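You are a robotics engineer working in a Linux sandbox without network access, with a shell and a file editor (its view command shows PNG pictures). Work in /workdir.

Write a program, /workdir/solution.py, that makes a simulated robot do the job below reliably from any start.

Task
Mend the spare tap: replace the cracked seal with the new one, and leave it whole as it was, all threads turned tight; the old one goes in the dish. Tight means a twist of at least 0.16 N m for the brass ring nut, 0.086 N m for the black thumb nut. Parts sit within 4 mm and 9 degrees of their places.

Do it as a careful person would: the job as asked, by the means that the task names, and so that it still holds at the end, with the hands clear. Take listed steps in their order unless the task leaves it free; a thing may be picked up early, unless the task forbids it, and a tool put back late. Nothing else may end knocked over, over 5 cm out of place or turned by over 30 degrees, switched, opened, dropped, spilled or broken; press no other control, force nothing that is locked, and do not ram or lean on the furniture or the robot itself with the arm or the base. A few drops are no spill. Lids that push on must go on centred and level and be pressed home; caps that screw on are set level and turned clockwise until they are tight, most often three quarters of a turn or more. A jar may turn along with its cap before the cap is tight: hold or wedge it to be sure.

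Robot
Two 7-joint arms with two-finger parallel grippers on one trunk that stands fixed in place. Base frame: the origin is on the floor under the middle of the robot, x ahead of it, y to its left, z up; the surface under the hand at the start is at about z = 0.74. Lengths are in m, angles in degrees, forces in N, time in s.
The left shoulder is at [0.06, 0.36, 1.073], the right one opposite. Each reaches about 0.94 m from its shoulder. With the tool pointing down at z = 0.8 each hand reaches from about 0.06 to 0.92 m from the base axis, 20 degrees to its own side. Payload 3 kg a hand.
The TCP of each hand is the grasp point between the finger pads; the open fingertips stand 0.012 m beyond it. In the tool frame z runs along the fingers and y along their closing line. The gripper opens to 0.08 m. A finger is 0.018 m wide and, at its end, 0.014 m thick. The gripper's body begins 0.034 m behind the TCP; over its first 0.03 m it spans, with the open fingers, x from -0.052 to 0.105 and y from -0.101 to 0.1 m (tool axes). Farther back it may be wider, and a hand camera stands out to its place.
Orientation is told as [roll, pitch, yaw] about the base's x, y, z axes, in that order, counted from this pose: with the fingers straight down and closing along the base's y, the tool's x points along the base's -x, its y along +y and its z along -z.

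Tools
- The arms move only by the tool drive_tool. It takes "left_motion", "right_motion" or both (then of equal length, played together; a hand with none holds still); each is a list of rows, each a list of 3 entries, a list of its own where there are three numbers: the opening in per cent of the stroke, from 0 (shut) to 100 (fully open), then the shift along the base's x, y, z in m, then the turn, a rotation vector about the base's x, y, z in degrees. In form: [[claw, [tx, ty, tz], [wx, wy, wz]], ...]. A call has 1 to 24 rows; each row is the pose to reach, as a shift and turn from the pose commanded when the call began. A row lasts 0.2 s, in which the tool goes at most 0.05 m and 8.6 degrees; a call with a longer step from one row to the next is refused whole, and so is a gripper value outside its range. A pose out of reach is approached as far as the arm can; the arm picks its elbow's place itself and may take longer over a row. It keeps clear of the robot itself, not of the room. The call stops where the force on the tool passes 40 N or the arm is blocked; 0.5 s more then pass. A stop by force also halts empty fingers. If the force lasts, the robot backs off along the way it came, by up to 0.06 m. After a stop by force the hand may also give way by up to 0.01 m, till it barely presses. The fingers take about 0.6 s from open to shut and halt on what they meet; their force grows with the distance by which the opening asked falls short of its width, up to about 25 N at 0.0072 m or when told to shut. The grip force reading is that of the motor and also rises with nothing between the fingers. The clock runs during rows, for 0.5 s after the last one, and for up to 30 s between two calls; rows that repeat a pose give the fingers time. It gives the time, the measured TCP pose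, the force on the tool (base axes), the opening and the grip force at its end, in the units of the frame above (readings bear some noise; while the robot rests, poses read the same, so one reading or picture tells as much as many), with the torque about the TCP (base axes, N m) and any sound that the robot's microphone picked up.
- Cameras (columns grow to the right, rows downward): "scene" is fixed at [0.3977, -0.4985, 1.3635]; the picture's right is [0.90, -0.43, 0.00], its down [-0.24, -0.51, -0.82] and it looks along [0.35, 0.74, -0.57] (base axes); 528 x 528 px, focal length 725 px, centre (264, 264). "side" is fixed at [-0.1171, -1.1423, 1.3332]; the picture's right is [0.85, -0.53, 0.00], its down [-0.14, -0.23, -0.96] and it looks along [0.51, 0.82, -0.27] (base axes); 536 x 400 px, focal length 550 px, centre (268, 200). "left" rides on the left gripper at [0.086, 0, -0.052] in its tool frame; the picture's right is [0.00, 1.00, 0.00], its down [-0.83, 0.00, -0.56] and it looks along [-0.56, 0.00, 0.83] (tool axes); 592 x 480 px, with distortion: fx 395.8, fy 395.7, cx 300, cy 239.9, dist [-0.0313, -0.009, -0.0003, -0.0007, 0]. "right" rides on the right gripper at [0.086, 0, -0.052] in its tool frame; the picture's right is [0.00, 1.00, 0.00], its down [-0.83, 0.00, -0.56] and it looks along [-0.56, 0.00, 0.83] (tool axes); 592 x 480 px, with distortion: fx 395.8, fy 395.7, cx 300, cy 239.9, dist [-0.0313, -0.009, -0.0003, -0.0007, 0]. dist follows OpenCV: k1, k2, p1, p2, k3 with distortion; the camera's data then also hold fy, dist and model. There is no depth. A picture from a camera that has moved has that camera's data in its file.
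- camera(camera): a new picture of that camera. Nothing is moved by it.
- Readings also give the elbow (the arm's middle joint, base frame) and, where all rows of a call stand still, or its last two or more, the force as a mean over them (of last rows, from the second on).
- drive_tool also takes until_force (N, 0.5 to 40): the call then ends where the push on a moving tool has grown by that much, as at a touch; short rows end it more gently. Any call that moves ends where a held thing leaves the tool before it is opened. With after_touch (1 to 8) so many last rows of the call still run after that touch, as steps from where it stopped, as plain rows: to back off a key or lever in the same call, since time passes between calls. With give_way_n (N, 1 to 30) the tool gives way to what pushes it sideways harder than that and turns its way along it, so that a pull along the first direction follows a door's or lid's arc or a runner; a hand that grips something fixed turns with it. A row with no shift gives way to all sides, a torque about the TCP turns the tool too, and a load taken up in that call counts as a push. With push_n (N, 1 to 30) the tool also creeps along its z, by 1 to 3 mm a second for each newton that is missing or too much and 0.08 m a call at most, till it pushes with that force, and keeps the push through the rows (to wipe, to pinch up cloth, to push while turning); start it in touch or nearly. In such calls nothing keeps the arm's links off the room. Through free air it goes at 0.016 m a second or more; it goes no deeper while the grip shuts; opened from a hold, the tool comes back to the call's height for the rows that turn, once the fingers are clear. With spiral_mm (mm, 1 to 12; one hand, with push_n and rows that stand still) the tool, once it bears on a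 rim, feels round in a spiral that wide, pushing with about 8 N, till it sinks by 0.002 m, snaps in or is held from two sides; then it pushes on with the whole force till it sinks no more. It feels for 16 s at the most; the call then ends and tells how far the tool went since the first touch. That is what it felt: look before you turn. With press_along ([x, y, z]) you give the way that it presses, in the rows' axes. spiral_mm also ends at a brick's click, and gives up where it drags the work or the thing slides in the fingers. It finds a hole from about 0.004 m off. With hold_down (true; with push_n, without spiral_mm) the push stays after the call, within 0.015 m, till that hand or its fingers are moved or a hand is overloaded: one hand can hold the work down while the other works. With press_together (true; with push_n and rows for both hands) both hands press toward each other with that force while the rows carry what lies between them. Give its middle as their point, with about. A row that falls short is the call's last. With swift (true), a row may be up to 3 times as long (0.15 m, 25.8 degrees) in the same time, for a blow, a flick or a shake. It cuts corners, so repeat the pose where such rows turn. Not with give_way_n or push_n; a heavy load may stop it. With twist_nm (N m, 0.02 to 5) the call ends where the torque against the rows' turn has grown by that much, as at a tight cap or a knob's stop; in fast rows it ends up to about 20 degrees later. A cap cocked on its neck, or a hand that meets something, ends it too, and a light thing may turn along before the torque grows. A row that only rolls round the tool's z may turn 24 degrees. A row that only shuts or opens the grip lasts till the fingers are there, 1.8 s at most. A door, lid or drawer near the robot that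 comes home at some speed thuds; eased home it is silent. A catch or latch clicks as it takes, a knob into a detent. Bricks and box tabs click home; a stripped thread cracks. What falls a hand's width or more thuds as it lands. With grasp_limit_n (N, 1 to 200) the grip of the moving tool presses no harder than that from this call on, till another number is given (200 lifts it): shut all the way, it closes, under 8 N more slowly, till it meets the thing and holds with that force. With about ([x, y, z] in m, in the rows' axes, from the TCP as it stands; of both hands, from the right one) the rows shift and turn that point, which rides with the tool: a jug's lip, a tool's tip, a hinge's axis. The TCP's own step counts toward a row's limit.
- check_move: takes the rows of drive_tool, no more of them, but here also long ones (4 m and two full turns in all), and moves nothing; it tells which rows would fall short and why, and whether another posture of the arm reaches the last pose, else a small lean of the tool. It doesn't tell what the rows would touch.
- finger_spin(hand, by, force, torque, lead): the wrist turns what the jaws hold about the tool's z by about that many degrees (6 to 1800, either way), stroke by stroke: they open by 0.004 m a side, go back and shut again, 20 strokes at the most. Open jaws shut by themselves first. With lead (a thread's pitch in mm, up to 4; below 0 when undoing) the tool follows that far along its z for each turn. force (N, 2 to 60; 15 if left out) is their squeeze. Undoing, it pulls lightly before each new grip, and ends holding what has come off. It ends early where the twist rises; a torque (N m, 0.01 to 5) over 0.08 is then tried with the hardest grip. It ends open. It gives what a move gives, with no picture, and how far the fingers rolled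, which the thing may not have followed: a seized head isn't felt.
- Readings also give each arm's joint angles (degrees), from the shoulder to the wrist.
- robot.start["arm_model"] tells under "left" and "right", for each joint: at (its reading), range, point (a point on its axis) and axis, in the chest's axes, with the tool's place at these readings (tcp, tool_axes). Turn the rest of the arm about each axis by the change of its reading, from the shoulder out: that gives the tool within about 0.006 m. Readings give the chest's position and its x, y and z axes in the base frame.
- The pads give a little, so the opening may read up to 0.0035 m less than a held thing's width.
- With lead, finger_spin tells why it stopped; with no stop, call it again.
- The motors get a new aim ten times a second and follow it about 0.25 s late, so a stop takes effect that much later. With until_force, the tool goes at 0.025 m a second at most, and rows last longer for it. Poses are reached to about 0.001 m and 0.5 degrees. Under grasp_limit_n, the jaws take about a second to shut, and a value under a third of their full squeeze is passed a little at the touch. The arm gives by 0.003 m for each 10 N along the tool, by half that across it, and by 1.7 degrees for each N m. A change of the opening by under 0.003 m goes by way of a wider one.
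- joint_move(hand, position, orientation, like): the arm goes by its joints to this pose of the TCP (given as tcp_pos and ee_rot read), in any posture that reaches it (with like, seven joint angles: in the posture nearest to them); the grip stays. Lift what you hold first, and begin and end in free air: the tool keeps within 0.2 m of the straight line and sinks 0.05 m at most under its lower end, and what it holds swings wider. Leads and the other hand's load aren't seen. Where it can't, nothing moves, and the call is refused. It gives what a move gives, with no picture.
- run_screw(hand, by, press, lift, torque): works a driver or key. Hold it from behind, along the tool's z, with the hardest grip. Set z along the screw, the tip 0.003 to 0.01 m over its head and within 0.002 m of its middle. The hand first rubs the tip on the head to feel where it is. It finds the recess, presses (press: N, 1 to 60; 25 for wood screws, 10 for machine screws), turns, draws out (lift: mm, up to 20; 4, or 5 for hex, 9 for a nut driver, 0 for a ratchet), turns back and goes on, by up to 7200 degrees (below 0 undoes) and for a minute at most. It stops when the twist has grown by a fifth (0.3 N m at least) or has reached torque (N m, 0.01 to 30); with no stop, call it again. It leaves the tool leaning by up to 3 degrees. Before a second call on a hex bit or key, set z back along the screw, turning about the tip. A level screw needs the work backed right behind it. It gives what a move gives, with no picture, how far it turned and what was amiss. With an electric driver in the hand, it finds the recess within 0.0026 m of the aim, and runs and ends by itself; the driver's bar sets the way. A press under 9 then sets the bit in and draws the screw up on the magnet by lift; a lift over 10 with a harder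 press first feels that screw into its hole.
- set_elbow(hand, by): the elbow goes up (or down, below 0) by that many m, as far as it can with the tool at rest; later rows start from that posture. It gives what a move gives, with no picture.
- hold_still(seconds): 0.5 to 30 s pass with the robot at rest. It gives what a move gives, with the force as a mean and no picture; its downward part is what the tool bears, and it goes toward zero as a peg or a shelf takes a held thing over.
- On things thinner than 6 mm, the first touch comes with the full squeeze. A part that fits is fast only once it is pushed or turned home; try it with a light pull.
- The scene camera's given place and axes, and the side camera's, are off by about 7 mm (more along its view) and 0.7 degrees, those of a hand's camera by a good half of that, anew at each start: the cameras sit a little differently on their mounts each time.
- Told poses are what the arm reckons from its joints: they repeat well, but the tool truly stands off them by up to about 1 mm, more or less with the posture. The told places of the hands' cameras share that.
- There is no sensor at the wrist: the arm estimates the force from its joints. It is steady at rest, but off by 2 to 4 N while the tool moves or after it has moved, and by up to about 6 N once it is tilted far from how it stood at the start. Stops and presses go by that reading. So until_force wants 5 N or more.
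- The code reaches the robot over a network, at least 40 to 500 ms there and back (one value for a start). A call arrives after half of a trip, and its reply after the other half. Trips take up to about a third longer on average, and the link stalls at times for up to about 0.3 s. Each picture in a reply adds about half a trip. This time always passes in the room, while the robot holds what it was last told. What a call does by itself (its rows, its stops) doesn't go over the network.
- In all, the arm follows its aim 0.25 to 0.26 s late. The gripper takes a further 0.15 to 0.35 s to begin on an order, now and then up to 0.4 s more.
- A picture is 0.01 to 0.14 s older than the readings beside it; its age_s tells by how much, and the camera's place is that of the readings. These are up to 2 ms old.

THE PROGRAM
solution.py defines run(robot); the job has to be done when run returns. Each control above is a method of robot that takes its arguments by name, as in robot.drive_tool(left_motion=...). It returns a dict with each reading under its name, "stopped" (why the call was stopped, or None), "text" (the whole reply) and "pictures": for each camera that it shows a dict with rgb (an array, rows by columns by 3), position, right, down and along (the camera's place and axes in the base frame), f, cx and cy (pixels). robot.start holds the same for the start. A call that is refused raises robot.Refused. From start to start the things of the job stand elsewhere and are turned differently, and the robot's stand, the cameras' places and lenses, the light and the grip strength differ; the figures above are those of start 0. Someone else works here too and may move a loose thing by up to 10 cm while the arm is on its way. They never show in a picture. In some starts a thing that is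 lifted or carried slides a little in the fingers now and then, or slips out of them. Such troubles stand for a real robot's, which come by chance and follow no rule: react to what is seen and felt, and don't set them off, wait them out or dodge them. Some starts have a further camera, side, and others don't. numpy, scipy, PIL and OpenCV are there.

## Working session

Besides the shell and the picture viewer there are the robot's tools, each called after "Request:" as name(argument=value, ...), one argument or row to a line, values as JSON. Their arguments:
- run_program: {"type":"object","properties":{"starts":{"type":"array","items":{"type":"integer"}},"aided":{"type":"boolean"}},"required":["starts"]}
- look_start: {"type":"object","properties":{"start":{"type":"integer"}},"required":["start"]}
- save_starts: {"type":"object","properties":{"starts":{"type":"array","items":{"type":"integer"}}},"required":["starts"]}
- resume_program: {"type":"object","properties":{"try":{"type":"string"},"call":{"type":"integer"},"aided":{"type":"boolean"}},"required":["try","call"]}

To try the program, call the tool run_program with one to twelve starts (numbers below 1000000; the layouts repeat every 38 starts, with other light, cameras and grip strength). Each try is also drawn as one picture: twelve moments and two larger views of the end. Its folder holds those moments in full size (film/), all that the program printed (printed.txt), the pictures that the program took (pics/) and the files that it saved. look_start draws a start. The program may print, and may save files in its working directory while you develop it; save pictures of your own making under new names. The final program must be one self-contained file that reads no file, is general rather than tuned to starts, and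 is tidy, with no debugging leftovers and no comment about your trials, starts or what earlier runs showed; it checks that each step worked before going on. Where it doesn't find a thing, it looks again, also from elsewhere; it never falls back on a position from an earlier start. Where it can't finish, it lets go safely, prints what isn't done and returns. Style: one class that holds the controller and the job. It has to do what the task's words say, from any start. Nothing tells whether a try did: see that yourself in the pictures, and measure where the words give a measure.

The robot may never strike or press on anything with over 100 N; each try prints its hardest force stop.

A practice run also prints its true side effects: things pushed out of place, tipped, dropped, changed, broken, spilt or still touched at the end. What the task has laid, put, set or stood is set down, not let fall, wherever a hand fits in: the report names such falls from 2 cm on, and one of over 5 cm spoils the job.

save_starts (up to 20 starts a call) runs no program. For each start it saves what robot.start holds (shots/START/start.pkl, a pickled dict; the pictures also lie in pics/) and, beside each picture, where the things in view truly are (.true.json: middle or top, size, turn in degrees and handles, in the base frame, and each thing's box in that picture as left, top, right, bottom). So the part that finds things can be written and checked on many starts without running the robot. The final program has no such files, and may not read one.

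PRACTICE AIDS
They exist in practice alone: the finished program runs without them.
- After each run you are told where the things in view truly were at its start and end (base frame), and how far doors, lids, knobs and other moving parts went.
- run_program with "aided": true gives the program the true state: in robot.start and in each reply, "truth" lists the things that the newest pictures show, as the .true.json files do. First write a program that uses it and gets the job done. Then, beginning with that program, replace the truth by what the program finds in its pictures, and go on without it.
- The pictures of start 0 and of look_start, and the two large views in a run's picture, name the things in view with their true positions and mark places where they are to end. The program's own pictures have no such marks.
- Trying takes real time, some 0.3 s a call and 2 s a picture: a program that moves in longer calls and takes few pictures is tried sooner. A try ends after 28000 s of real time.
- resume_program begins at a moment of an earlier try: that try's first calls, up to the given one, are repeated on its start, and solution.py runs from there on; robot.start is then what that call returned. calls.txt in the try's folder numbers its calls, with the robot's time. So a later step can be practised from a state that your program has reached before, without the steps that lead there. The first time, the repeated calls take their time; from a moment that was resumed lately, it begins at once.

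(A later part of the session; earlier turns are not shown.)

```bash
cd /workdir && sed -n 1,420p src/c_job.py
```

```text
# ---------------------------------------------------------------- the controller and the job

TABLE_HEIGHT = 0.74
SHOULDER = np.array([0.06, 0.36, 1.073])
WRIST_HEIGHT = 0.207
WRIST_OFFSET = 0.088
REACH = 0.715
LEEWAY = 0.425
STROKE = 0.08
TOUCH = 7.0
PLAIN_TWIST = 0.5
HOVER = 0.075
CLEAR = 0.155
TRAVEL = 0.2
STRIDE = 0.025
ATTEMPTS = 6
# Things that stand behind the tap lean back by at least this much for their height.
BACK_SLOPE = 0.25
# Hand places from which to look for the tap.
VANTAGES = [(0.58, 0.2), (0.55, 0.07), (0.55, 0.35), (0.45, 0.2), (0.68, 0.2), (0.5, -0.1)]
# Hand places (from the tap's foot) and yaws from which the camera sees the bench.
LOOKOUTS = [((-0.17, -0.10, 0.26), 0), ((-0.19, 0.09, 0.29), 0), ((-0.17, 0.28, 0.26), 0),
            ((-0.05, 0.26, 0.25), 0), ((-0.09, 0.22, 0.25), -90), ((-0.09, -0.07, 0.25), -90),
            ((-0.09, 0.0, 0.25), -180)]


def bearing(place):
    """The direction from the left shoulder to a place."""
    return np.degrees(np.arctan2(place[1] - SHOULDER[1], place[0] - SHOULDER[0]))


def stretch(hand):
    """How far the arm reaches from its shoulder to its wrist for a pose of the hand."""
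    shoulder = placed(np.linalg.inv(hand), SHOULDER)
    return np.hypot(np.hypot(*shoulder[:2]) - WRIST_OFFSET, shoulder[2] - WRIST_HEIGHT)


def posture(hand):
    """0 for a hand that is about upright, else the side from which it reaches in: 1 left, -1 right."""
    return np.sign(yaw_of(hand)) * (tilt_of(hand) > 35)


class TapMender:
    def __init__(self, robot):
        self.robot = robot
        self.reading = robot.start
        self.aim = self.hand()
        self.claw = 100.0
        self.mount = pose()
        self.vantages = cycle(VANTAGES)
        self.grey = None
        self.tap = None
        self.home = {}
        self.mounted = {}
        self.lying = {}
        self.lost = {}
        self.ever_lost = set()
        self.astray = []
        self.missed = []
        self.held = None
        self.grasp = None
        self.hold = None
        self.source = None
        self.clutter = np.zeros((0, 3))
        self.ground = None
        self.bench = None
        self.brink = None
        self.reserved = {}

    # ------------------------------------------------------------ moving

    def hand(self):
        measured = pose(self.reading["left_tcp_pos"])
        measured[:3, :3] = Rotation.from_euler("xyz", self.reading["left_ee_rot"], degrees=True).as_matrix()
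        return measured

    def width(self):
        return self.reading["left_grip_width"]

    def drive(self, poses, **options):
        """Run through the poses; gives the reason if the arm stopped on the way."""
        for first in range(0, len(poses), 24):
            batch = poses[first:first + 24]
            rows = [[self.claw, (p[:3, 3] - self.aim[:3, 3]).tolist(), rotation_between(self.aim, p).tolist()]
                    for p in batch]
            self.reading = self.robot.drive_tool(left_motion=rows, **options)
            self.aim = batch[-1]
            if self.reading["stopped"]:
                measured = self.hand()
                nearest = min(batch, key=lambda p: sum(gap(p, measured)))
                self.aim = raised(nearest, measured[2, 3] - nearest[2, 3])
                if gap(self.aim, measured)[0] > 3 or "measured one" in self.reading["stopped"]:
                    self.aim = measured
                break
        self.check_hold()
        return self.reading["stopped"]

    def check_hold(self):
        if self.held and self.width() < self.hold.least:
            name, self.lost[self.held] = self.held, self.held_pose()
            self.held = None
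            raise RuntimeError(f"the {name} slipped out of the fingers")

    def move(self, *targets):
        """Go through free air, and let the measured pose correct the reckoning of the aim."""
        stops = [self.aim, *targets]
        stopped = self.drive([p for a, b in zip(stops, stops[1:]) for p in course(a, b)] + [targets[-1]])
        measured = self.hand()
        distance, angle = gap(self.aim, measured)
        if stopped or distance > 8 or angle > 5:
            self.aim = measured
            raise RuntimeError(f"the hand did not get there: {stopped or 'out of reach'}")
        share = 1.0 if distance > 1.2 or angle > 0.8 else 0.3
        error = np.r_[measured[:3, 3] - self.aim[:3, 3], np.radians(rotation_between(self.aim, measured))]
        self.aim = nudged(self.aim, share * error)

    def feel(self, target, stride=4 * MM):
        """Go slowly, and stop at a touch; tells whether there was one."""
        return bool(self.drive(course(self.aim, target, stride), until_force=TOUCH))

    def route(self, target):
        """A way over the things on the bench to a pose; a held part stays low, where a slip does least harm."""
        path = [self.aim, *course(self.aim, target, STRIDE)]
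        body = hand_points(max(self.width(), self.claw * STROKE / 100))
        if self.held:
            path = [raised(p, min(self.aim[2, 3], target[2, 3]) - p[2, 3]) for p in path]
            body = np.vstack([body, placed(np.linalg.inv(self.grasp), THINGS[self.held].model[:, :3])])
        points = np.array([placed(p, body) for p in path])
        lacking = (self.obstacles()[..., -1][cells(points)] - points[..., 2]).max(1).clip(0)
        steps = np.arange(len(path))
        rises = (lacking - STRIDE * np.abs(steps[:, None] - steps)).max(1)
        return [raised(p, rise) for p, rise in zip(path, rises)]

    def travel(self, target):
        """Go to a pose; by way of a place high before the tap if the arm changes its posture or would fall short."""
        route, ends = self.route(target), (self.aim, target)
        if posture(self.aim) != posture(target) or max(map(stretch, route)) > REACH + 3 * MM:
            yaws = [40 if posture(p) > 0 else -110 for p in ends if posture(p)] or map(yaw_of, ends)
            via = self.tap[:3, 3] + [-0.12, 0.05, TRAVEL]
            start, end = (raised(p, max(0, via[2] - p[2, 3])) for p in ends)
            route = [start, *[pose(via, yaw) for yaw in yaws], end]
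        self.move(*route, target)

    def carrying_height(self):
        """A height over the table that clears every loose thing, wherever it may have been moved."""
        return HOVER if "spout" in self.lying else 0.03

    def set_opening(self, opening):
        self.claw = float(np.clip(100 * opening / STROKE, 0, 100))
        self.drive([self.aim])

    def shut(self):
        self.claw = 0.0
        self.drive([self.aim], grasp_limit_n=200)

    def close_on(self, name, hold, where):
        """Shut the fingers on a part that is at this pose."""
        self.shut()
        self.source = where if name in self.lying else None
        self.lying.pop(name, None)
        self.mounted.pop(name, None)
        if name == "handle" and self.source is not None and EDGEWISE[0] < self.width() < EDGEWISE[1]:
            hold = SimpleNamespace(**{**vars(hold), "least": EDGEWISE[0]})
        if not hold.least < self.width() < hold.most:
            width, self.lost[name] = self.width(), where
            self.set_opening(max(hold.open, width + 8 * MM))
            raise RuntimeError(f"the fingers shut at {width / MM:.0f} mm, not on the {name}")
        self.held, self.hold = name, hold
        self.grasp = np.linalg.inv(where) @ self.hand()
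        self.reserved.pop(name, None)

    def let_go(self):
        """Open the fingers; gives the pose at which the part is left."""
        where, self.held = self.held_pose(), None
        self.set_opening(self.hold.open)
        return where

    def held_pose(self):
        return self.hand() @ np.linalg.inv(self.grasp)

    def move_right_hand_aside(self):
        way = np.array([0.45, -0.42, 1.12]) - self.reading["right_tcp_pos"]
        count = int(np.linalg.norm(way) / 0.04) + 1
        rows = [[100, (way * (k + 1) / count).tolist(), [0, 0, 0]] for k in range(count)]
        self.reading = self.robot.drive_tool(right_motion=rows)

    # ------------------------------------------------------------ seeing

    def look(self):
        reply = self.robot.camera(camera="left")
        self.reading = {**self.reading, **reply}
        self.check_hold()
        view = make_view(reply["pictures"]["left"])
        view.camera = view.told @ self.mount
        if not self.held:
            for finger in fingers(self.width()):
                outline = cv2.convexHull(project(view, placed(self.hand(), finger)).astype(np.int32))
                cv2.fillConvexPoly(view.clear, outline, 0)
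            view.clear = cv2.erode(view.clear, np.ones((9, 9)))
        return view

    def has_hue(self, view, name, where):
        """Whether a coloured thing shows its own colour here; any other must not show the new seal's."""
        if name not in HUES:
            return not self.has_hue(view, "new seal", where)
        hue, points = HUES[name]
        tints = sample(view.colour, project(view, placed(where, points * MM)))[:, 1:] - self.grey
        return np.mean((tints @ hue > 0.08) & (unit(tints) @ hue > 0.8)) > 0.35

    def shapes(self, name):
        """The models that may fit a thing; the handle can only be on its edge if it has been lost."""
        spec = THINGS[name]
        return [spec.model] if name == "handle" and name not in self.ever_lost else spec.shapes

    def match(self, view, name, guess, spread):
        """A thing's best fit near a guess, and its score; a hexagon is tried at several turns."""
        spec = THINGS[name]
        spread = (*spread[:5], spread[5] * bool(spec.turn))
        yaws = (0, 15, -15, 30) if spec.turn == 60 else (0,)
        return best([fit([view], shape, guess @ pose(yaw=yaw), spread) for yaw in yaws for shape in self.shapes(name)])

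    def refine(self, view, name, guess, spread):
        """Like match, but with the thing farther off or tilted if that fits clearly better."""
        near = self.match(view, name, guess, spread)
        far, _ = self.match(view, name, guess, (3, 3, 3, 7, 7, 5))
        far = self.match(view, name, far, (1, 1, 1, 2, 2, 2))
        return far if far[1] > near[1] + 0.04 else near

    @staticmethod
    def pointing(views, name, where):
        """The pose of the spout or handle, turned about its hub to where its arm shows best."""
        return best([fit(views, THINGS[name].arm, where @ pose(yaw=yaw), (0, 0, 0, 0, 0, 4))
                     for yaw in range(0, 360, 12)])[0]

    def resembles(self, view, name, where):
        """Whether a fit also has the thing's colour and its arm."""
        arm = THINGS[name].arm
        return self.has_hue(view, name, where) and (
            arm is None or fit([view], arm, where, (0.5, 0.5, 0.5, 0, 0, 0.5), search=False)[1] > 0.22)

    def floor(self, name, where):
        """Height of what lies under a thing: the plate, the dish or the table."""
        supports = [(self.tap, (50, 65), PLATE_TOP)]
        if name != "dish" and "dish" in self.lying:
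            supports.append((self.lying["dish"], (45, 38), DISH_FLOOR))
        return self.tap[2, 3] + sum(height for support, half, height in supports
                                    if (np.abs(placed(np.linalg.inv(support), where[:3, 3])[:2]) / MM < half).all())

    def spot(self, view, name, centre, radius):
        """Poses and scores of what looks like this thing lying near centre, best first."""
        spec = THINGS[name]
        yaws = [0] if name == "spout" else np.arange(0, max(spec.turn, 1), 4)
        guesses = scan(view, spec.model, np.r_[centre[:2], self.tap[2, 3]], radius, yaws, 6)
        if np.linalg.norm(centre[:2] - self.tap[:2, 3]) < radius + 0.05:
            guesses += scan(view, spec.model, self.tap[:3, 3] + PLATE_TOP * UP, 0.08, yaws, 2)
        if name == "spout":
            guesses = [self.pointing([view], name, guess) for guess in guesses[:3]]
        spread = (1.5, 1.5, 0.7, 0, 0, 2 * bool(spec.turn))
        found = [best([fit([view], shape, guess, spread) for shape in self.shapes(name)]) for guess in guesses]
        found = [(where, score) for where, score in found
                 if score > 0.22 and self.resembles(view, name, where) and not self.taken(name, where)]
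        return sorted(found, key=lambda result: -result[1])

    def spot_anywhere(self, view, name):
        return self.spot(view, name, table_spot(view, self.tap[2, 3]), 0.24)

    def verify(self, view, name, guess):
        """The pose of a thing that lies at the guess, flat or propped up on something; else None.

        Just where it was last seen, a thing also counts if it is partly hidden.
        """
        level = pose([*guess[:2, 3], self.floor(name, guess)], yaw_of(guess))
        where, score = self.match(view, name, level, (3, 3, 0.7, 0, 0, 4))
        propped, propped_score = self.refine(view, name, guess, (2, 2, 2, 3, 3, 3))
        sunk = placed(propped, THINGS[name].model[:, :3])[:, 2].min() < self.tap[2, 3] - 3 * MM
        where[2, 3] = level[2, 3]
        if propped_score > score + 0.08 and not sunk:
            where, score = (propped, propped_score) if tilt_of(propped) > 7 else (where, propped_score - 0.08)
        unmoved = name in self.lying and gap(where, self.lying[name])[0] < 2
        return where if score > THINGS[name].score - 0.07 * unmoved and self.resembles(view, name, where) else None

    def confirm(self, view, name, guess):
        """The pose of a thing that lies at the guess or has been moved a little way, or None."""
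        where = self.verify(view, name, guess)
        if where is None:
            others = [self.verify(view, name, other) for other, _ in self.spot(view, name, guess[:3, 3], 0.12)[:3]]
            where = next((other for other in others if other is not None), None)
        return where

    def taken(self, name, where):
        """Whether something else is known to be at this place, which a thing's own colour overrules."""
        others = [other for key, other in {**self.lying, "tap": self.tap}.items() if key not in (name, "dish")]
        return name not in HUES and (self.ground.query(where[:2, 3])[0] > 0.065
                                     or any(np.linalg.norm((other - where)[:2, 3]) < 0.02 for other in others))

    def lookouts(self):
        return [pose(self.tap[:3, 3] + place, yaw) for place, yaw in LOOKOUTS]

    def search(self, name):
        """Look for a thing on the post and all over the bench, beginning near where it last was."""
        for record in (self.lying, self.mounted):
            if name in record:
                self.lost[name] = record.pop(name)
        self.ever_lost.add(name)
        last = self.lost.setdefault(name, self.tap)
        over_post = last[2, 3] > self.tap[2, 3] + 0.02 and np.linalg.norm((last - self.tap)[:2, 3]) < 0.06
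        if over_post and self.find_on_post(name, last, 0.4):
            return
        doubtful = []
        for lookout in sorted(self.lookouts(), key=lambda p: gap(p @ pose((0.11, 0, -0.25)), last)[0]):
            self.travel(lookout)
            found = self.spot_anywhere(self.look(), name)
            if found and found[0][1] > THINGS[name].score + 0.06 and self.inspect(name, found.pop(0)[0]):
                return
            doubtful += found[:2]
        if over_post and self.find_on_post(name, last, 0.22):
            return
        doubtful.sort(key=lambda result: -result[1])
        if not any(self.inspect(name, guess) for guess, _ in doubtful[:6]):
            raise RuntimeError(f"the {name} is nowhere to be seen")

    def view_post(self):
        """A picture of the post from the side of an upright hand."""
        self.travel(pose(self.tap[:3, 3] + (CLEAR + 0.025) * UP))
        return self.look()

    def find_on_post(self, name, last, least):
        """Whether a lost part shows on the post, home or at any other height, with at least this score."""
        view, home = self.view_post(), pose(self.home[name][:3, 3], yaw_of(last))
        seated = self.match(view, name, home, (0.7, 0.7, 2, 2, 2, 5))
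        other = best([self.match(view, name, raised(home, rise), (1.5, 1.5, 2, 4, 4, 8))
                      for rise in np.arange(0, self.tap[2, 3] + STUD_TOP + 4 * MM - home[2, 3], 6 * MM)])
        where, score = other if other[1] > seated[1] + 0.08 else seated
        if score > least and self.resembles(view, name, where):
            self.mounted[name] = where
            del self.lost[name]
        return name in self.mounted

    def inspect(self, name, guess):
        """Take a close look at a place; tells whether the thing lies there."""
        middle = placed(guess, THINGS[name].model[:, :3]).mean(0)
        above = pose([*middle[:2], self.tap[2, 3] + CLEAR + 0.015], bearing(middle))
        lookouts = [above @ pose((-back, 0, 0)) for back in np.arange(0.02, 0.12, 0.02)]
        lookout = next(filter(self.reachable, lookouts), None)
        if lookout is None:
            return False
        self.travel(lookout)
        return self.note(name, self.confirm(self.look(), name, guess))

    def note(self, name, where):
        """Record where a thing was seen to lie, if it was."""
        if where is not None:
            self.lying[name] = where
            self.lost.pop(name, None)
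        return where is not None

    def locate(self, name):
        """Make sure of where a loose thing lies now."""
        if name not in self.lying or not self.inspect(name, self.lying[name]):
            self.search(name)
        return self.lying[name]

    def measure_grasp(self, view):
        """Find out how the part sits in the fingers, as it may have slid."""
        where, score = self.refine(view, self.held, self.held_pose(), (1.2, 1.2, 0.7, 0.6, 0.6, 1.5))
        if score > 0.2:
            self.grasp = np.linalg.inv(where) @ self.hand()
        return score > 0.2

    def see_mounted(self, view, name):
        """The pose of a part that ought to be on the post."""
        where, score = self.match(view, name, self.mounted[name], (0.7, 0.7, 2, 2, 2, 5))
        if score < 0.2:
            self.lost[name] = self.mounted.pop(name)
            raise RuntimeError(f"the {name} does not show on the tap")
        return where

    # ------------------------------------------------------------ survey

    def plate_in(self, view, centre, radius, yaws):
        """The pose of the tap's base plate as one view shows it, or None; glare may hide its colour."""
        found = [fit([view], PLATE, guess, (2, 2, 5, 0, 0, 2))
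                 for rise in (-0.01, 0, 0.01) for guess in scan(view, PLATE, centre + rise * UP, radius, yaws, 3)]
        found = [(where, score + 0.12 * self.has_hue(view, "plate", where)) for where, score in found]
        return best(found)[0] if found and best(found)[1] > 0.44 else None

    def find_plate(self):
        """Look for the tap afresh, each time from another place."""
        self.mount = pose()
        for _ in VANTAGES:
            self.move(pose((*next(self.vantages), TABLE_HEIGHT + 0.31)))
            view = self.look()
            self.grey = table_hue(view)
            where = self.plate_in(view, table_spot(view, TABLE_HEIGHT), 0.25, np.arange(-90, 90, 3))
            if where is not None:
                self.tap = pose([*where[:2, 3], TABLE_HEIGHT], yaw_of(where))
                return
        raise RuntimeError("the tap is nowhere to be seen")

    def adjust(self, views, change):
        """Correct the camera's seat on the hand and the tap's place."""
        self.mount, self.tap = nudged(self.mount, change[:6]), nudged(self.tap, change[6:])
        for view in views:
            view.camera = view.told @ self.mount

    def reconcile(self, views):
        """Bring roughly into agreement where each of the views shows the plate."""
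        points = PLATE[::20, :3]
        spread = np.r_[np.array([5, 5, 8]) * MM, np.radians([0.5] * 3), 0.02, 0.02, 0.1 * MM, np.radians([0.2, 0.2, 2])]
        seen = [(view, self.plate_in(view, self.tap[:3, 3], 0.05, yaw_of(self.tap) + np.array([-2, 0, 2])))
                for view in views]
        seen = [(view, project(view, placed(where, points))) for view, where in seen if where is not None]

        def misfit(x):
            mount, tap = nudged(self.mount, (x * spread)[:6]), nudged(self.tap, (x * spread)[6:])
            errors = [project(view, placed(tap, points), view.told @ mount) - pixels for view, pixels in seen]
            return np.r_[np.ravel(errors) / 2, x / 2]
```

```bash
cd /workdir && sed -n 420,800p src/c_job.py
```

```text
        self.adjust(views, least_squares(misfit, np.zeros(12), loss="soft_l1").x * spread)

    def calibrate(self, views, model, doubt):
        """Fit the tap's place and the camera's seat on the hand to the views together."""
        spread = np.r_[np.full(3, 3 * MM * doubt), np.radians([0.5 * doubt] * 3),
                       4 * MM * doubt, 4 * MM * doubt, 0.1 * MM, np.radians([0.2, 0.2, 1])]

        def state(x):
            return nudged(self.tap, x[6:]), [view.told @ nudged(self.mount, x[:6]) for view in views]

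        found, score = align(views, model, state, spread)
        self.adjust(views, found)
        return score

    def survey(self):
        """Find the tap, learn how its parts stand, and map the bench."""
        self.find_plate()
        wide = []
        for lookout in self.lookouts():
            self.move(lookout)
            wide.append(self.look())
        whole = np.vstack([PLATE, THUMB + np.r_[0, 0, THINGS["thumb nut"].seat * MM, np.zeros(10)]])
        self.grey = table_hue(wide[1])
        self.reconcile(wide)
        if self.calibrate(wide, whole, 0.7) < 0.3:
            raise RuntimeError("what was taken for the tap does not look like it from elsewhere")
        close = []
        for yaw in (-180, -90, 0, 60):
            self.move(pose(self.tap[:3, 3] + (THUMB_TOP + 0.03) * UP, yaw))
            close.append(self.look())
        self.calibrate(wide + close, whole, 0.5)
        self.touch_tap()
        if self.calibrate(wide[:2] + wide[-2:] + close, whole, 0.4) < 0.35:
            raise RuntimeError("the pictures of the tap do not agree")
        self.tap = pose([*placed(self.tap, [0, 0, 0.11])[:2], self.tap[2, 3]], yaw_of(self.tap))
        for name in STACK + ["old seal", "new seal"]:
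            self.home[name] = pose(self.tap[:3, 3] + THINGS[name].seat * MM * UP)
        for name in ("handle", "spout"):
            self.home[name] = self.pointing(wide[:2] + wide[-2:], name, self.home[name])
        self.mounted = {name: self.home[name] for name in STACK + ["old seal"]}
        for name in ("dish", "new seal"):
            found = [result for view in wide[:3] for result in self.spot_anywhere(view, name)]
            if found and best(found)[1] > THINGS[name].score:
                self.lying[name], _ = best(found)
            else:
                self.search(name)
        self.map_bench(wide)

    def touch_tap(self):
        """Take the tap's height from a touch on the thumb nut."""
        top = pose(placed(self.tap, [0, 0, THUMB_TOP + FINGERTIP]), yaw_of(self.aim))
        self.set_opening(0)
        self.move(raised(top, 8 * MM))
        if not self.feel(raised(top, -10 * MM), 2 * MM):
            raise RuntimeError("the top of the tap is not where it was seen")
        error = self.hand()[2, 3] - top[2, 3]
        self.tap = raised(self.tap, error)
        self.move(raised(top, 0.02))
        self.set_opening(STROKE)

    def front_edge(self, views, masks):
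        """How far the table reaches from the tap toward the robot: to the first line along which little is bare."""
        depths = np.arange(0.12, 0.32, 0.002)
        lines = placed(self.tap, [[(-depth, y, 0) for y in np.arange(-0.3, 0.3, 0.01)] for depth in depths])
        bare = sum(sample(mask, project(view, lines)).sum(1) for view, mask in zip(views, masks))
        seen = sum(sample(view.clear, project(view, lines)).sum(1) for view in views)
        return min(depths[bare <= 0.35 * seen], default=depths[-1])

    def map_bench(self, views):
        """Note where the table is bare, and take everything else on it as an obstacle."""
        cell = 0.01
        steps = [np.arange(-0.32, 0.12, cell), np.arange(-0.36, 0.46, cell), np.arange(0, 0.17, 2 * cell)]
        grid = np.stack(np.meshgrid(*steps, indexing="ij"), -1) + self.tap[:3, 3]
        free = np.zeros(grid.shape[:3], bool)
        masks = [bare_table(view, self.grey) for view in views]
        for view, mask in zip(views, masks):
            free |= sample(mask, project(view, grid).reshape(len(grid), -1, 2)).reshape(free.shape) > 0.99
        ground = grid[:, :, 0]
        known = [placed(where, THINGS[name].model[:, :3]) for name, where in {**self.lying, "plate": self.tap}.items()]
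        bare = free[:, :, 0].astype(np.uint8)
        for points in known:
            outline = cv2.convexHull(points[:, :2].astype(np.float32))
            inside = np.array([[cv2.pointPolygonTest(outline, tuple(p[:2]), True) for p in row] for row in ground])
            bare |= inside > -0.012
        depth = self.front_edge(views, masks)
        self.brink = self.tap[0, 3] - depth
        bare[placed(np.linalg.inv(self.tap), ground)[..., 0] < -depth] = 0
        bare = largest_patch(cv2.morphologyEx(bare, cv2.MORPH_CLOSE, np.ones((3, 3))))
        table = cv2.fillConvexPoly(np.zeros_like(bare), cv2.convexHull(cv2.findNonZero(bare)), 1)
        table = cv2.erode(table, np.ones((7, 7)))
        crowded = (bare == 0) & ((table > 0) | (ground[..., 0] > self.tap[0, 3]))
        self.clutter = grid[crowded[:, :, None] & ~free]
        margin = cv2.distanceTransform(np.pad(bare, 1), cv2.DIST_L2, 5)[1:-1, 1:-1] * cell
        self.ground = cKDTree(ground[margin > 0.035, :2])
        self.bench = ground[(margin > 0.045) & (ground[..., 1] < self.tap[1, 3] + 0.33)]

    # ------------------------------------------------------------ planning

    def obstacles(self, *ignored, fitted=(), slope=0.0):
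        """The relief of the bench; some parts may be taken as fitted already, and the back as sloping."""
        clutter = self.clutter.copy()
        clutter[:, 0] += slope * (clutter[:, 2] - self.tap[2, 3]) * (clutter[:, 0] > self.tap[0, 3] + 0.04)
        things = {**self.lying, **self.mounted, "plate": self.tap}
        things = [*things.items(), *[(name, self.home[name]) for name in fitted]]
        points = [placed(where, THINGS[name].model[:, :3]) for name, where in things if name not in ignored]
        post = [circle(radius, height) for radius, height in ((28, 30), (19, 98), (13, 108), (6, 122), (3, 134))]
        return relief(np.vstack([*points, placed(self.tap, np.vstack(post) * MM), clutter]))

    def reachable(self, hand, stance=LEAN_YAW, spare=0):
        """Whether the arm gets there, its wrist over the surveyed bench, with so many mm and degrees to spare."""
        wrist, camera = placed(hand, [WRIST_HEIGHT * UP, CAMERA_EDGE]) - self.tap[:3, 3]
        limits = np.array([max(0.035, hand[0, 3] - self.tap[0, 3] + 0.015), LEEWAY]) - spare * MM
        if (wrist[:2] > limits).any() or camera[2] < 5 * MM or stretch(hand) > REACH - spare * MM:
            return False
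        if posture(hand):
            return abs(yaw_of(hand) - stance) < (8 if stance == LEAN_YAW else 21)
        return -198 + spare < yaw_of(hand) - bearing(hand[:3, 3]) < 88 - spare

    @staticmethod
    def stances(name, where):
        """The poses that describe a thing at this place equally well."""
        turn = THINGS[name].turn
        return [where @ pose(yaw=yaw - yaw_of(where) * (not turn)) for yaw in range(0, 360, turn or 15)]

    def choose_grasp(self, name, holds, *ignored):
        """The best way to take a part off the table that has not just failed, as its stance and a grip; or None."""
        on_plate = self.lying[name][2, 3] > self.tap[2, 3] + PLATE_TOP - 2 * MM
        obstacles = self.obstacles(name, *ignored, "plate" if on_plate else None, slope=BACK_SLOPE)
        options = []
        for rank, hold in enumerate(holds):
            body = hand_points(hold.open)
            for stance in self.stances(name, self.lying[name]):
                hand = stance @ hold.hand
                points = placed(hand, body)
                spare = room(obstacles, points)
                fresh = all(np.greater(gap(hand, missed), (6, 20)).any() for missed in self.missed)
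                if spare and fresh and points[:, 2].min() > self.tap[2, 3] and self.reachable(hand, hold.stance):
                    effort = 0.01 * abs(yaw_of(hand)) + 0.1 * tilt_of(hand) + 0.4 * rank
                    options.append(((stance, hold), (spare + min(spare, 9 * MM)) / 2 / MM - effort))
        return best(options)[0] if options else None

    def choose_place(self, name, grasp, hold, *next_holds):
        """A roomy pose near the tap for a part that is held like this, from which it can be taken again; or None."""
        turn = STACK.index(name) + 1 if name in STACK else len(STACK)
        obstacles = self.obstacles(name, fitted=STACK[turn:])
        shared = STACK[:turn] + ["seal"] * (name not in STACK or "new seal" in self.mounted)
        flip = np.array([1, 1, -1])
        booked = [space for key, space in self.reserved.items() if key not in shared]
        booked = relief(np.vstack([self.tap[:3, 3], *booked]) * flip)
        outline = THINGS[name].model[::3, :3]
        usual = yaw_of(self.work_stance(name, self.home[name], grasp, 0) @ grasp)
        yaws = sorted(range(0, 360, 20), key=lambda yaw: abs(yaw_of(pose(yaw=yaw) @ grasp) - usual))[:11]
        if tilt_of(grasp) > 35:
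            yaws = [hold.stance + aside - yaw_of(grasp) for aside in (0, 15, -15)]
        far_end = outline[np.argmax(outline[:, 0])] * [0.95, 0, 0]
        options = []
        for rank, yaw in enumerate(yaws):
            part = placed(pose(yaw=yaw), outline)
            hands = [(pose(yaw=yaw) @ grasp, hold.open, hold.stance)]
            hands += [(pose(yaw=yaw if THINGS[name].turn else later.stance) @ later.hand, later.open, later.stance)
                      for later in next_holds]
            places = self.bench[self.ground.query((self.bench + placed(pose(yaw=yaw), far_end))[:, :2])[0] < 0.008]
            spare = np.minimum(room(obstacles, part + places[:, None]), room(booked, (part + places[:, None]) * flip))
            for hand, opening, _ in hands:
                places, spare = places[spare > CELL], spare[spare > CELL]
                spare = np.minimum(spare, room(obstacles, placed(hand, hand_points(opening)) + places[:, None]))
            worth = (spare + np.minimum(spare, 12 * MM) - 0.02 * np.linalg.norm(places - self.tap[:3, 3], axis=1)
                     - 0.15 * np.maximum(0, self.brink + 0.1 - places[:, 0]) - 0.2 * MM * rank)
            options += [(worth[k], places[k], yaw, hands) for k in np.flatnonzero(spare > CELL)]
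        for _, place, yaw, hands in sorted(options, key=lambda option: -option[0]):
            if all(self.reachable(pose(place) @ hand, stance, 5) for hand, _, stance in hands):
                return pose(place, yaw)
        return None

    def keep_clear(self, name):
        """Lay nothing down where the hand will need room to get at this thing."""
        self.reserved[name] = self.lying[name][:3, 3] + HAND_ROOM

    def reserve_places(self):
        """Keep room for the hand at the dish and the new seal, and for the two steps that need the most."""
        self.keep_clear("dish")
        self.keep_clear("new seal")
        hold = SEAL_GRIPS[0]
        where = self.choose_place("old seal", hold.hand, hold, RIM_GRIP)
        if where is not None:
            hands = [placed(pose(yaw=used.stance) @ used.hand, hand_points(used.open)) for used in (hold, RIM_GRIP)]
            self.reserved["seal"] = where[:3, 3] + np.vstack([*hands, SEAL[:, :3]])
        hold = SPOUT_GRIPS[0]
        where = self.choose_place("spout", hold.hand, hold)
        if where is None:
            raise RuntimeError("there is no free place for the spout")
        self.reserved["spout"] = placed(where, SPOUT[:, :3] * [1, 1, 0])

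    # ------------------------------------------------------------ work on the table

    def descend(self, name, hand, slack):
        """Feel the way down to take or leave a part. If stopped short, rise and see whether the spout was moved."""
        self.move(raised(hand, self.carrying_height()))
        if not self.feel(hand) or self.hand()[2, 3] < hand[2, 3] + slack:
            return True
        self.move(raised(self.aim, HOVER))
        if name != "spout" and "spout" in self.lying:
            self.locate("spout")
        return False

    def pick(self, name, holds):
        """Take a part off the table with the best of these grips; False if there is no room for any."""
        hidden = False
        for _ in range(ATTEMPTS):
            choice = self.choose_grasp(name, holds)
            if choice is None:
                return False
            stance, hold = choice
            self.claw = 100 * max(hold.open, 0.05) / STROKE
            self.missed.append(stance @ hold.hand)
            self.travel(raised(stance @ hold.hand, HOVER))
            self.missed.pop()
            if not self.note(name, self.confirm(self.look(), name, stance)) and not hidden:
                hidden = gap(self.locate(name), stance)[0] < 3
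                continue
            where = min(self.stances(name, self.lying[name]), key=lambda p: gap(p, stance)[1])
            if gap(where, stance)[0] > 8 or gap(where, stance)[1] > 6:
                continue
            self.claw = 100 * hold.open / STROKE
            self.missed.append(where @ hold.hand)
            if self.descend(name, where @ hold.hand, 2 * MM):
                self.close_on(name, hold, where)
                self.missed.clear()
                self.move(raised(self.aim, self.carrying_height()))
                return True
        raise RuntimeError(f"the {name} could not be picked up")

    def set_down(self, where):
        """Lower the held part to this pose and let go; False if something is in the way."""
        name = self.held
        self.travel(raised(where @ self.grasp, self.carrying_height()))
        self.measure_grasp(self.look())
        hand = where @ self.grasp
        tips = placed(hand, np.vstack(fingers(self.hold.open)))[:, 2].min() - where[2, 3]
        if not self.descend(name, raised(hand, max(-1.5 * MM, 1.2 * MM - tips)), 6 * MM):
            return False
        self.let_go()
        self.lying[name] = where
        self.move(raised(self.aim, HOVER))
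        return True

    def park(self, *next_holds):
        """Put the held part on a free place, or back if there is none; tells whether these grips have room there."""
        name, on_edge = self.held, self.held == "handle" and self.width() < EDGEWISE[1]
        roomy = self.choose_place(name, self.grasp, self.hold, *(ROLL_OVER if on_edge else next_holds))
        where = self.choose_place(name, self.grasp, self.hold) if roomy is None else roomy
        if where is None:
            if self.source is not None:
                self.missed.append(self.source @ self.grasp)
                self.set_down(self.source)
            raise RuntimeError(f"there is no free place for the {name}")
        if not self.set_down(where):
            self.clutter = np.vstack([self.clutter, placed(where, THINGS[name].model[::7, :3])])
            raise RuntimeError(f"something is in the way of the {name}")
        if name in STACK:
            self.reserved[name] = placed(raised(self.aim, -HOVER), hand_points(self.hold.open))
        if on_edge and roomy is not None:
            self.lay_flat(where)
        if not self.note(name, self.confirm(self.look(), name, where)):
            self.locate(name)
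        return roomy is not None

    def clear_way(self, name):
        """Shift another part if that gives the hand room at this one; tells whether one was shifted."""
        others = [other for other in self.lying if other not in (name, "dish", "old seal")]
        for other in sorted(others, key=lambda other: gap(self.lying[other], self.lying[name])[0]):
            if self.choose_grasp(name, THINGS[name].grips, other) and self.pick(other, THINGS[other].grips):
                self.keep_clear(name)
                self.park(THINGS[other].grips[0])
                return True
        return False

    def take(self, name):
        """Get a part into the hand in any way, wherever it is, or at least make room for that."""
        if name in self.lost:
            self.search(name)
        if name in self.mounted:
            self.take_from_post(name)
        elif not self.pick(name, THINGS[name].grips) and not self.clear_way(name):
            self.lost[name] = self.lying.pop(name)
            self.missed.clear()
            raise RuntimeError(f"there is no room to take hold of the {name}")

    def fetch(self, name, hold):
        """Get a part into the hand with this grip, shifting it first if it lies badly for that."""
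        for _ in range(ATTEMPTS):
            if self.held == name and self.hold is hold:
                return
            if self.held:
                self.park(hold)
            if name in self.lost:
                self.search(name)
            if name in self.mounted or not self.pick(name, [hold]):
                self.take(name)
        raise RuntimeError(f"the {name} cannot be got into the right grip")

    def shows_bore(self, view):
        """Whether the held thumb nut has its dark hole on top."""
        middle, round_it = (sample(view.colour, project(view, placed(self.held_pose(), circle(radius, 14) * MM)))[:, 0]
                            for radius in (1.2, 6.5))
        return np.median(round_it) - np.median(middle) > 0.35

    def turn_over(self):
        """Lay down the upturned thumb nut and tip it twice, each time far enough for it to fall on."""
        name, (back, forward) = self.held, TIP_GRIPS
        if not self.park(back, forward):
            raise RuntimeError(f"there is no room to turn the {name} over")
        where = pose(self.lying[name][:3, 3], TIP_YAW)
        self.claw = 100 * back.open / STROKE
        self.travel(raised(where @ back.hand, HOVER))
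        self.move(raised(where @ back.hand, 0.02))
        self.feel(where @ back.hand)
        for pivot in (where, where @ pose((-14 * MM, 0, 0))):
            self.move(pivot @ back.hand)
            self.shut()
            self.move(raised(pivot @ back.hand, 0.01), raised(pivot @ forward.hand, 0.01), pivot @ forward.hand)
            self.set_opening(back.open)
        self.move(raised(self.aim, 0.03), raised(where, HOVER))
        self.locate(name)

    def shows_underside(self, view):
        """Whether the held handle's plain lever hides the strip of mirroring hub that shows over it when upright."""
        shades = sample(view.colour, project(view, placed(self.held_pose(), LEVER_ROOT)))[..., 0]
        return np.ptp(shades, axis=1).mean() < 0.3

    def swing_over(self):
        """Lay down the upturned handle, lift it by its tip, and let it pivot onto its other side as it is lowered."""
        name = self.held
        if not (self.park(*SWING) and self.pick(name, SWING[:1])):
            raise RuntimeError(f"there is no room to turn the {name} over")
        hands = [self.source @ step.hand for step in SWING]
        self.move(*hands[1:3])
        for hand in hands[3:]:
            self.drive(course(self.aim, hand, 6 * MM), grasp_limit_n=8)
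        self.let_go()
        self.lying[name] = self.source @ pose((68 * MM, 0, 0), 180)
        self.move(raised(self.aim, HOVER))
        self.locate(name)

    def lay_flat(self, where):
        """Tip over the handle, which stands on its edge at this pose."""
        upright, rolled = (where @ step.hand for step in ROLL_OVER)
        self.claw = 100 * ROLL_OVER[0].open / STROKE
        self.travel(raised(upright, HOVER))
        if self.descend("handle", upright, 2 * MM):
            self.shut()
            self.move(rolled)
            self.set_opening(ROLL_OVER[1].open)
            self.move(rolled @ pose(0.025 * UP), raised(upright, HOVER))

    # ------------------------------------------------------------ work on the tap

    def work_stance(self, name, where, grasp, yaw):
        """The stance of a part on the tap that brings the hand nearest to this yaw."""
        yaw = LEAN_YAW if tilt_of(grasp) > 35 else yaw
        if THINGS[name].turn == 0:
            return pose(where[:3, 3], yaw - yaw_of(grasp))
        return min(self.stances(name, where), key=lambda p: abs(yaw_of(p @ grasp) - yaw))

    def above_post(self, where):
        return raised(where, self.tap[2, 3] + CLEAR - where[2, 3])

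    def is_seated(self, name, seen):
        """Whether a part that shows at this pose is home; it cannot be lower than that."""
        offset = (seen - self.home[name])[:3, 3]
        return np.linalg.norm([*offset[:2], max(0, offset[2])]) < 3 * MM

    def post_offset(self, view):
        """How far off the post shows from this posture of the arm."""
        where, score = fit([view], POST, self.tap, (1, 1, 0, 0, 0, 0))
        return np.r_[(where - self.tap)[:3, 3], 0, 0, 0] * (score > 0.35)

    def spin(self, name, by, **options):
        """Turn a nut with the fingers; gives the reason why the turning ended, if any."""
        lead = THINGS[name].pitch * np.sign(by)
```

```bash
cd /workdir && sed -n 800,1120p src/c_job.py
```

```text
        lead = THINGS[name].pitch * np.sign(by)
        self.reading = self.robot.finger_spin(hand="left", by=by, lead=float(lead), **options)
        self.aim = self.hand()
        self.claw = min(100.0, 100 * self.width() / STROKE)
        reason = self.reading["stopped"] or ""
        if "nothing" in reason or np.linalg.norm((self.aim - self.tap)[:2, 3]) > 8 * MM:
            self.lost[name] = self.mounted.pop(name)
            raise RuntimeError(f"the fingers lost the {name}")
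        self.mounted[name] = self.aim @ np.linalg.inv(THINGS[name].grips[0].hand)
        return reason

    def take_from_post(self, name):
        """Take hold of the topmost part, undo it if it is a nut, and lift it clear."""
        hold, yaw = THINGS[name].grips[0], -60 * (name in NUTS)
        where = self.work_stance(name, self.mounted[name], hold.hand, yaw)
        self.claw = 100 * max(hold.open, 0.05) / STROKE
        self.travel(self.above_post(where) @ hold.hand)
        view = self.look()
        seen = self.see_mounted(view, name)
        seated = self.is_seated(name, seen)
        where = self.work_stance(name, pose((self.home[name] if seated else seen)[:3, 3], yaw_of(seen)), hold.hand, yaw)
        if seated and tilt_of(hold.hand) > 35:
            where = nudged(where, self.post_offset(view))
        self.claw = 100 * hold.open / STROKE
        self.move(self.above_post(where) @ hold.hand, raised(where @ hold.hand, 0.02))
        self.feel(where @ hold.hand)
        if self.hand()[2, 3] > (where @ hold.hand)[2, 3] + 2.5 * MM:
            raise RuntimeError(f"the fingers do not get down round the {name}")
        if name in NUTS:
            self.undo(name)
            where = self.mounted[name]
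        self.close_on(name, hold, where)
        clear = raised(self.aim, self.tap[2, 3] + CLEAR - where[2, 3])
        for _ in range(3):
            if not self.drive(course(self.aim, clear, 5 * MM), until_force=14):
                return
            self.wiggle(self.held_pose(), 5 * MM, 0.7 * MM, 0)
        self.mounted[name] = self.let_go()
        raise RuntimeError(f"the {name} does not come off")

    def undo(self, name):
        """Turn a nut off its thread, at whose very end it may jam until it is pulled."""
        for _ in range(ATTEMPTS):
            reason = self.spin(name, -1200, torque=0.7)
            if "come off" in reason:
                return
            if reason:
                self.shut()
                if not self.resists_pull():
                    return
                self.set_opening(THINGS[name].grips[0].open)
        raise RuntimeError(f"the {name} does not come undone")

    def resists_pull(self):
        """Whether what the fingers hold stays down under a light pull."""
        level = self.hand()[2, 3]
        self.drive(course(self.aim, raised(self.aim, level + 4 * MM - self.aim[2, 3]), 2 * MM))
        resists = self.hand()[2, 3] - level < 2.6 * MM
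        if resists:
            self.drive(course(self.aim, raised(self.aim, level - self.aim[2, 3]), 2 * MM))
        return resists

    def wiggle(self, start, rise, sway, twist):
        """Move the held part up or down while rocking it sideways in ever new directions."""
        count = 47
        poses = [nudged(start, np.r_[sway * (1, 0, -1, 0)[k % 4] * heading(20.5 * k) + rise * (k + 1) / count * UP,
                                     0, 0, np.radians(twist) * np.sin(k * np.pi / 6)]) for k in range(count)]
        self.drive([p @ self.grasp for p in poses + [raised(start, rise)]])

    def lower_onto_post(self, name, sway):
        """Bring the held part down the post; tells whether it got all the way."""
        spec = THINGS[name]
        home = self.home[name]
        if name == "ring nut":
            home = pose(home[:3, 3], 60 - yaw_of(self.grasp))
        home = self.work_stance(name, home, self.grasp, 60 * (name in NUTS))
        self.travel(self.above_post(home) @ self.grasp)
        view = self.look()
        if not self.measure_grasp(view) or tilt_of(self.grasp @ np.linalg.inv(self.hold.hand)) > 12:
            self.park(self.hold)
            return False
        if name == "thumb nut" and self.shows_bore(view):
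            print("  the thumb nut is upside down")
            self.turn_over()
            return False
        if name == "handle" and name in self.ever_lost and self.shows_underside(view):
            print("  the handle is upside down")
            self.swing_over()
            return False
        if tilt_of(self.grasp) > 35:
            home = nudged(home, self.post_offset(view))

        def at(height):
            return raised(home, (height - spec.seat) * MM)

        def height():
            return (self.held_pose()[2, 3] - self.tap[2, 3]) / MM

        top, bottom = spec.mouth
        self.move(at(STUD_TOP / MM + 8) @ self.grasp)
        self.feel(at(top) @ self.grasp)
        if height() > top + 2:
            return False
        self.wiggle(at(top), (bottom - top) * MM, sway, 4 * (name == "handle"))
        if height() > max(bottom, spec.rest) + 2:
            return False
        for _ in range(3):
            if height() > spec.rest + 1:
                self.feel(at(spec.rest - 1) @ self.grasp)
            if height() < spec.rest + 2:
                self.measure_grasp(self.look())
                return height() < spec.rest + 2.2 and tilt_of(self.held_pose()) < 5
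            self.wiggle(at(height()), -min(5, height() - spec.rest) * MM, 0.6 * sway, 0)
        return False

    def put_on_post(self, name):
        spec = THINGS[name]
        for sway in (1.3, 1.8, 1.0, 2.4, 1.5):
            self.fetch(name, spec.grips[0])
            if self.lower_onto_post(name, sway * MM) and (name not in NUTS or self.start_thread(name)):
                self.mounted[name] = self.let_go()
                return
            if self.held:
                self.move(raised(self.aim, max(0, self.tap[2, 3] + CLEAR - self.held_pose()[2, 3])))
        raise RuntimeError(f"the {name} does not go onto the post")

    def start_thread(self, name):
        """Give the held nut half a turn under light pressure; tells whether it then resists a light pull."""
        start = self.aim @ np.linalg.inv(self.grasp)
        start[2, 3] = self.held_pose()[2, 3] - 1.2 * MM
        lead = THINGS[name].pitch * MM / 360
        self.drive([nudged(start, [0, 0, -lead * angle, 0, 0, -np.radians(angle)]) @ self.grasp
                    for angle in np.arange(7.5, 181, 7.5)])
        return self.resists_pull()

    def tighten(self, name):
        """Run a nut down with the fingers, and finish it with firm turns of the wrist."""
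        spec = THINGS[name]
        hold = spec.grips[0]
        for _ in range(ATTEMPTS):
            height = self.grip_nut(name, 60)
            if height > 0.8 * MM:
                reason = ""
                while not reason and self.hand()[2, 3] > (self.home[name] @ hold.hand)[2, 3] - 1.5 * MM:
                    reason = self.spin(name, 720, torque=spec.twist, force=15)
                self.set_opening(hold.open)
                height = self.grip_nut(name, 60)
            if height < 2 * MM and self.proves_tight(name, height):
                return
        raise RuntimeError(f"the {name} does not get tight")

    def grip_nut(self, name, yaw):
        """Look at a nut on its thread and bring the open fingers round it; gives its height over its seat."""
        hold = THINGS[name].grips[0]
        self.mounted[name] = pose([*self.tap[:2, 3], self.mounted[name][2, 3]], yaw_of(self.mounted[name]))
        where = self.work_stance(name, pose(self.mounted[name][:3, 3]), hold.hand, 0)
        self.claw = 100 * hold.open / STROKE
        self.move(raised(self.aim, max(0, where[2, 3] + 0.045 - self.aim[2, 3])))
        self.travel(raised(where @ hold.hand, 0.031))
        seen = self.see_mounted(self.look(), name)
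        self.mounted[name] = pose([*self.tap[:2, 3], max(seen[2, 3], self.home[name][2, 3])], yaw_of(seen))
        where = self.work_stance(name, self.mounted[name], hold.hand, yaw)
        self.move(raised(where @ hold.hand, 0.025))
        self.feel(where @ hold.hand)
        return seen[2, 3] - self.home[name][2, 3]

    def wrench(self, name, angle, swing, **options):
        """Shut the fingers on a nut and turn them clockwise; tells whether the twist stopped them."""
        self.shut()
        stopped = self.drive(course(self.aim, self.aim @ pose(yaw=-angle), swing=swing), **options)
        self.set_opening(THINGS[name].grips[0].open)
        return bool(stopped)

    def proves_tight(self, name, height):
        """Whether a nut at this height over its seat stands firm against more than the twist asked for.

        The wrist's torque reading is too coarse for small twists. So the ring nut is turned until the
        reading rises well beyond its error, and the thumb nut until the firmly shut fingers slip on
        it, which shows when it sinks much less than they have turned.
        """
        if name == "ring nut":
            return any(self.wrench(name, 47, 2, twist_nm=PLAIN_TWIST) for _ in range(4))
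        start = self.aim
        for _ in range(3):
            self.move(start)
            self.wrench(name, 180, 8)
        return height - self.grip_nut(name, 0) < 0.6 * MM

    def check_seat(self, name):
        """Back off and see that a part sits as it did at the start."""
        self.move(raised(self.aim, self.tap[2, 3] + CLEAR + 0.025 - self.aim[2, 3]))
        view = self.view_post() if tilt_of(self.aim) > 35 else self.look()
        seen = self.mounted[name] = self.see_mounted(view, name)
        turned = THINGS[name].turn == 360 and abs(wrapped(yaw_of(seen) - yaw_of(self.home[name]))) > 6
        return self.is_seated(name, seen) and tilt_of(seen) < (10 if name == "handle" else 5) and not turned

    # ------------------------------------------------------------ the job

    def remove(self, name):
        if name in self.lost:
            self.search(name)
        if name in self.mounted:
            self.take_from_post(name)
        if self.held:
            self.park(*[RIM_GRIP] * (name == "old seal"))
        else:
            self.astray.append(name)

    def gather(self):
        """Lay aside the parts that fell on their way, now that the bare post leaves the hand most room."""
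        while self.astray:
            name = self.astray[-1]
            if name in self.lost:
                self.search(name)
            if self.held or self.pick(name, THINGS[name].grips):
                self.park(THINGS[name].grips[0])
            self.astray.pop()

    def place_in_dish(self):
        """The pose for the pinched seal in the dish, with the fingers along its length if there is room."""
        dish, obstacles = self.lying["dish"], self.obstacles("dish")
        options = []
        for yaw in range(0, 360, 10):
            across = abs(np.cos(np.radians(yaw)))
            where = pose(dish[:3, 3] + DISH_FLOOR * UP, yaw_of(dish) + yaw) @ pose((0, -(2 + 8 * across ** 2) * MM, 0))
            spare = room(obstacles, placed(where @ self.grasp, hand_points(RIM_GRIP.open)))
            if spare and self.reachable(where @ self.grasp):
                options.append((where, min(spare, 12 * MM) - 8 * MM * across))
        if not options:
            raise RuntimeError("the hand does not get into the dish")
        return best(options)[0]

    def old_seal_in_dish(self):
        """Look at the dish, and tell whether the old seal lies flat in it."""
        dish = self.locate("dish")
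        seal = self.confirm(self.look(), "old seal", dish)
        return self.note("old seal", seal) and tilt_of(seal) < 7 and np.linalg.norm((seal - dish)[:2, 3]) < 0.025

    def discard_old_seal(self):
        name = "old seal"
        self.fetch(name, RIM_GRIP)
        for _ in range(ATTEMPTS):
            dish = self.lying["dish"] if "dish" in self.lying else self.locate("dish")
            where = self.place_in_dish()
            self.travel(raised(where @ self.grasp, HOVER + 0.02))
            seen = self.confirm(self.look(), "dish", dish)
            if not self.note("dish", seen):
                self.locate("dish")
            elif gap(seen, dish)[0] < 6 and abs(wrapped(yaw_of(seen) - yaw_of(dish), 180)) < 6:
                break
        else:
            raise RuntimeError("the dish does not stay where it was seen")
        if not (self.set_down(nudged(where, [*(seen - dish)[:2, 3], 0, 0, 0, 0])) and self.old_seal_in_dish()):
            raise RuntimeError("the old seal did not get into the dish")

    def check_dish(self):
        if self.held or not self.old_seal_in_dish():
            self.discard_old_seal()

    def install(self, name):
        if name not in self.mounted:
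            self.put_on_post(name)
        if name in NUTS:
            self.tighten(name)
        if not self.check_seat(name):
            self.take_from_post(name)
            raise RuntimeError(f"the {name} did not sit right")

    def back_off(self):
        """Raise the hand out of whatever it was doing."""
        self.aim = self.hand()
        if not self.held and self.claw < 100 * self.width() / STROKE + 5:
            self.set_opening(self.width() + 0.012)
        table = TABLE_HEIGHT if self.tap is None else self.tap[2, 3]
        self.drive(course(self.aim, raised(self.aim, max(0, table + TRAVEL - self.aim[2, 3])), 0.01), until_force=20)

    def persist(self, action, *names):
        """Do a step, and take it up again from what is seen whatever goes wrong; tells whether it got done."""
        for attempt in range(ATTEMPTS):
            try:
                if attempt:
                    self.back_off()
                action(*names)
                return True
            except Exception as trouble:
                print(f"  {trouble}")
        return False

    def withdraw(self):
        self.back_off()
        if self.held:
            self.park()
            self.back_off()
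        self.set_opening(STROKE)
        clear = pose((0.5, 0.3, TABLE_HEIGHT + 0.32))
        self.move(clear) if self.tap is None else self.travel(clear)

    def run(self):
        """Do the steps in turn. A failure at the dish does not end the job, as the last step takes it up again."""
        steps = [("find the tap", self.survey), ("plan where to lay the parts", self.reserve_places)]
        steps += [(f"take off the {name}", self.remove, name) for name in STACK]
        steps += [("clear round the tap", self.gather), ("take off the old seal", self.remove, "old seal"),
                  ("put the old seal in the dish", self.persist, self.discard_old_seal)]
        steps += [(f"fit the {name}", self.install, name) for name in ["new seal"] + STACK[::-1]]
        steps += [("see that the old seal is still in the dish", self.check_dish)]
        self.move_right_hand_aside()
        for index, (label, *step) in enumerate(steps):
            print(label)
            if not self.persist(*step):
                print("Not done: " + "; ".join(later[0] for later in steps[index:]))
                break
        else:
            print("The tap is mended.")
        if not self.persist(self.withdraw):
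            print("Not done: move the hand clear")


def run(robot):
    TapMender(robot).run()
```

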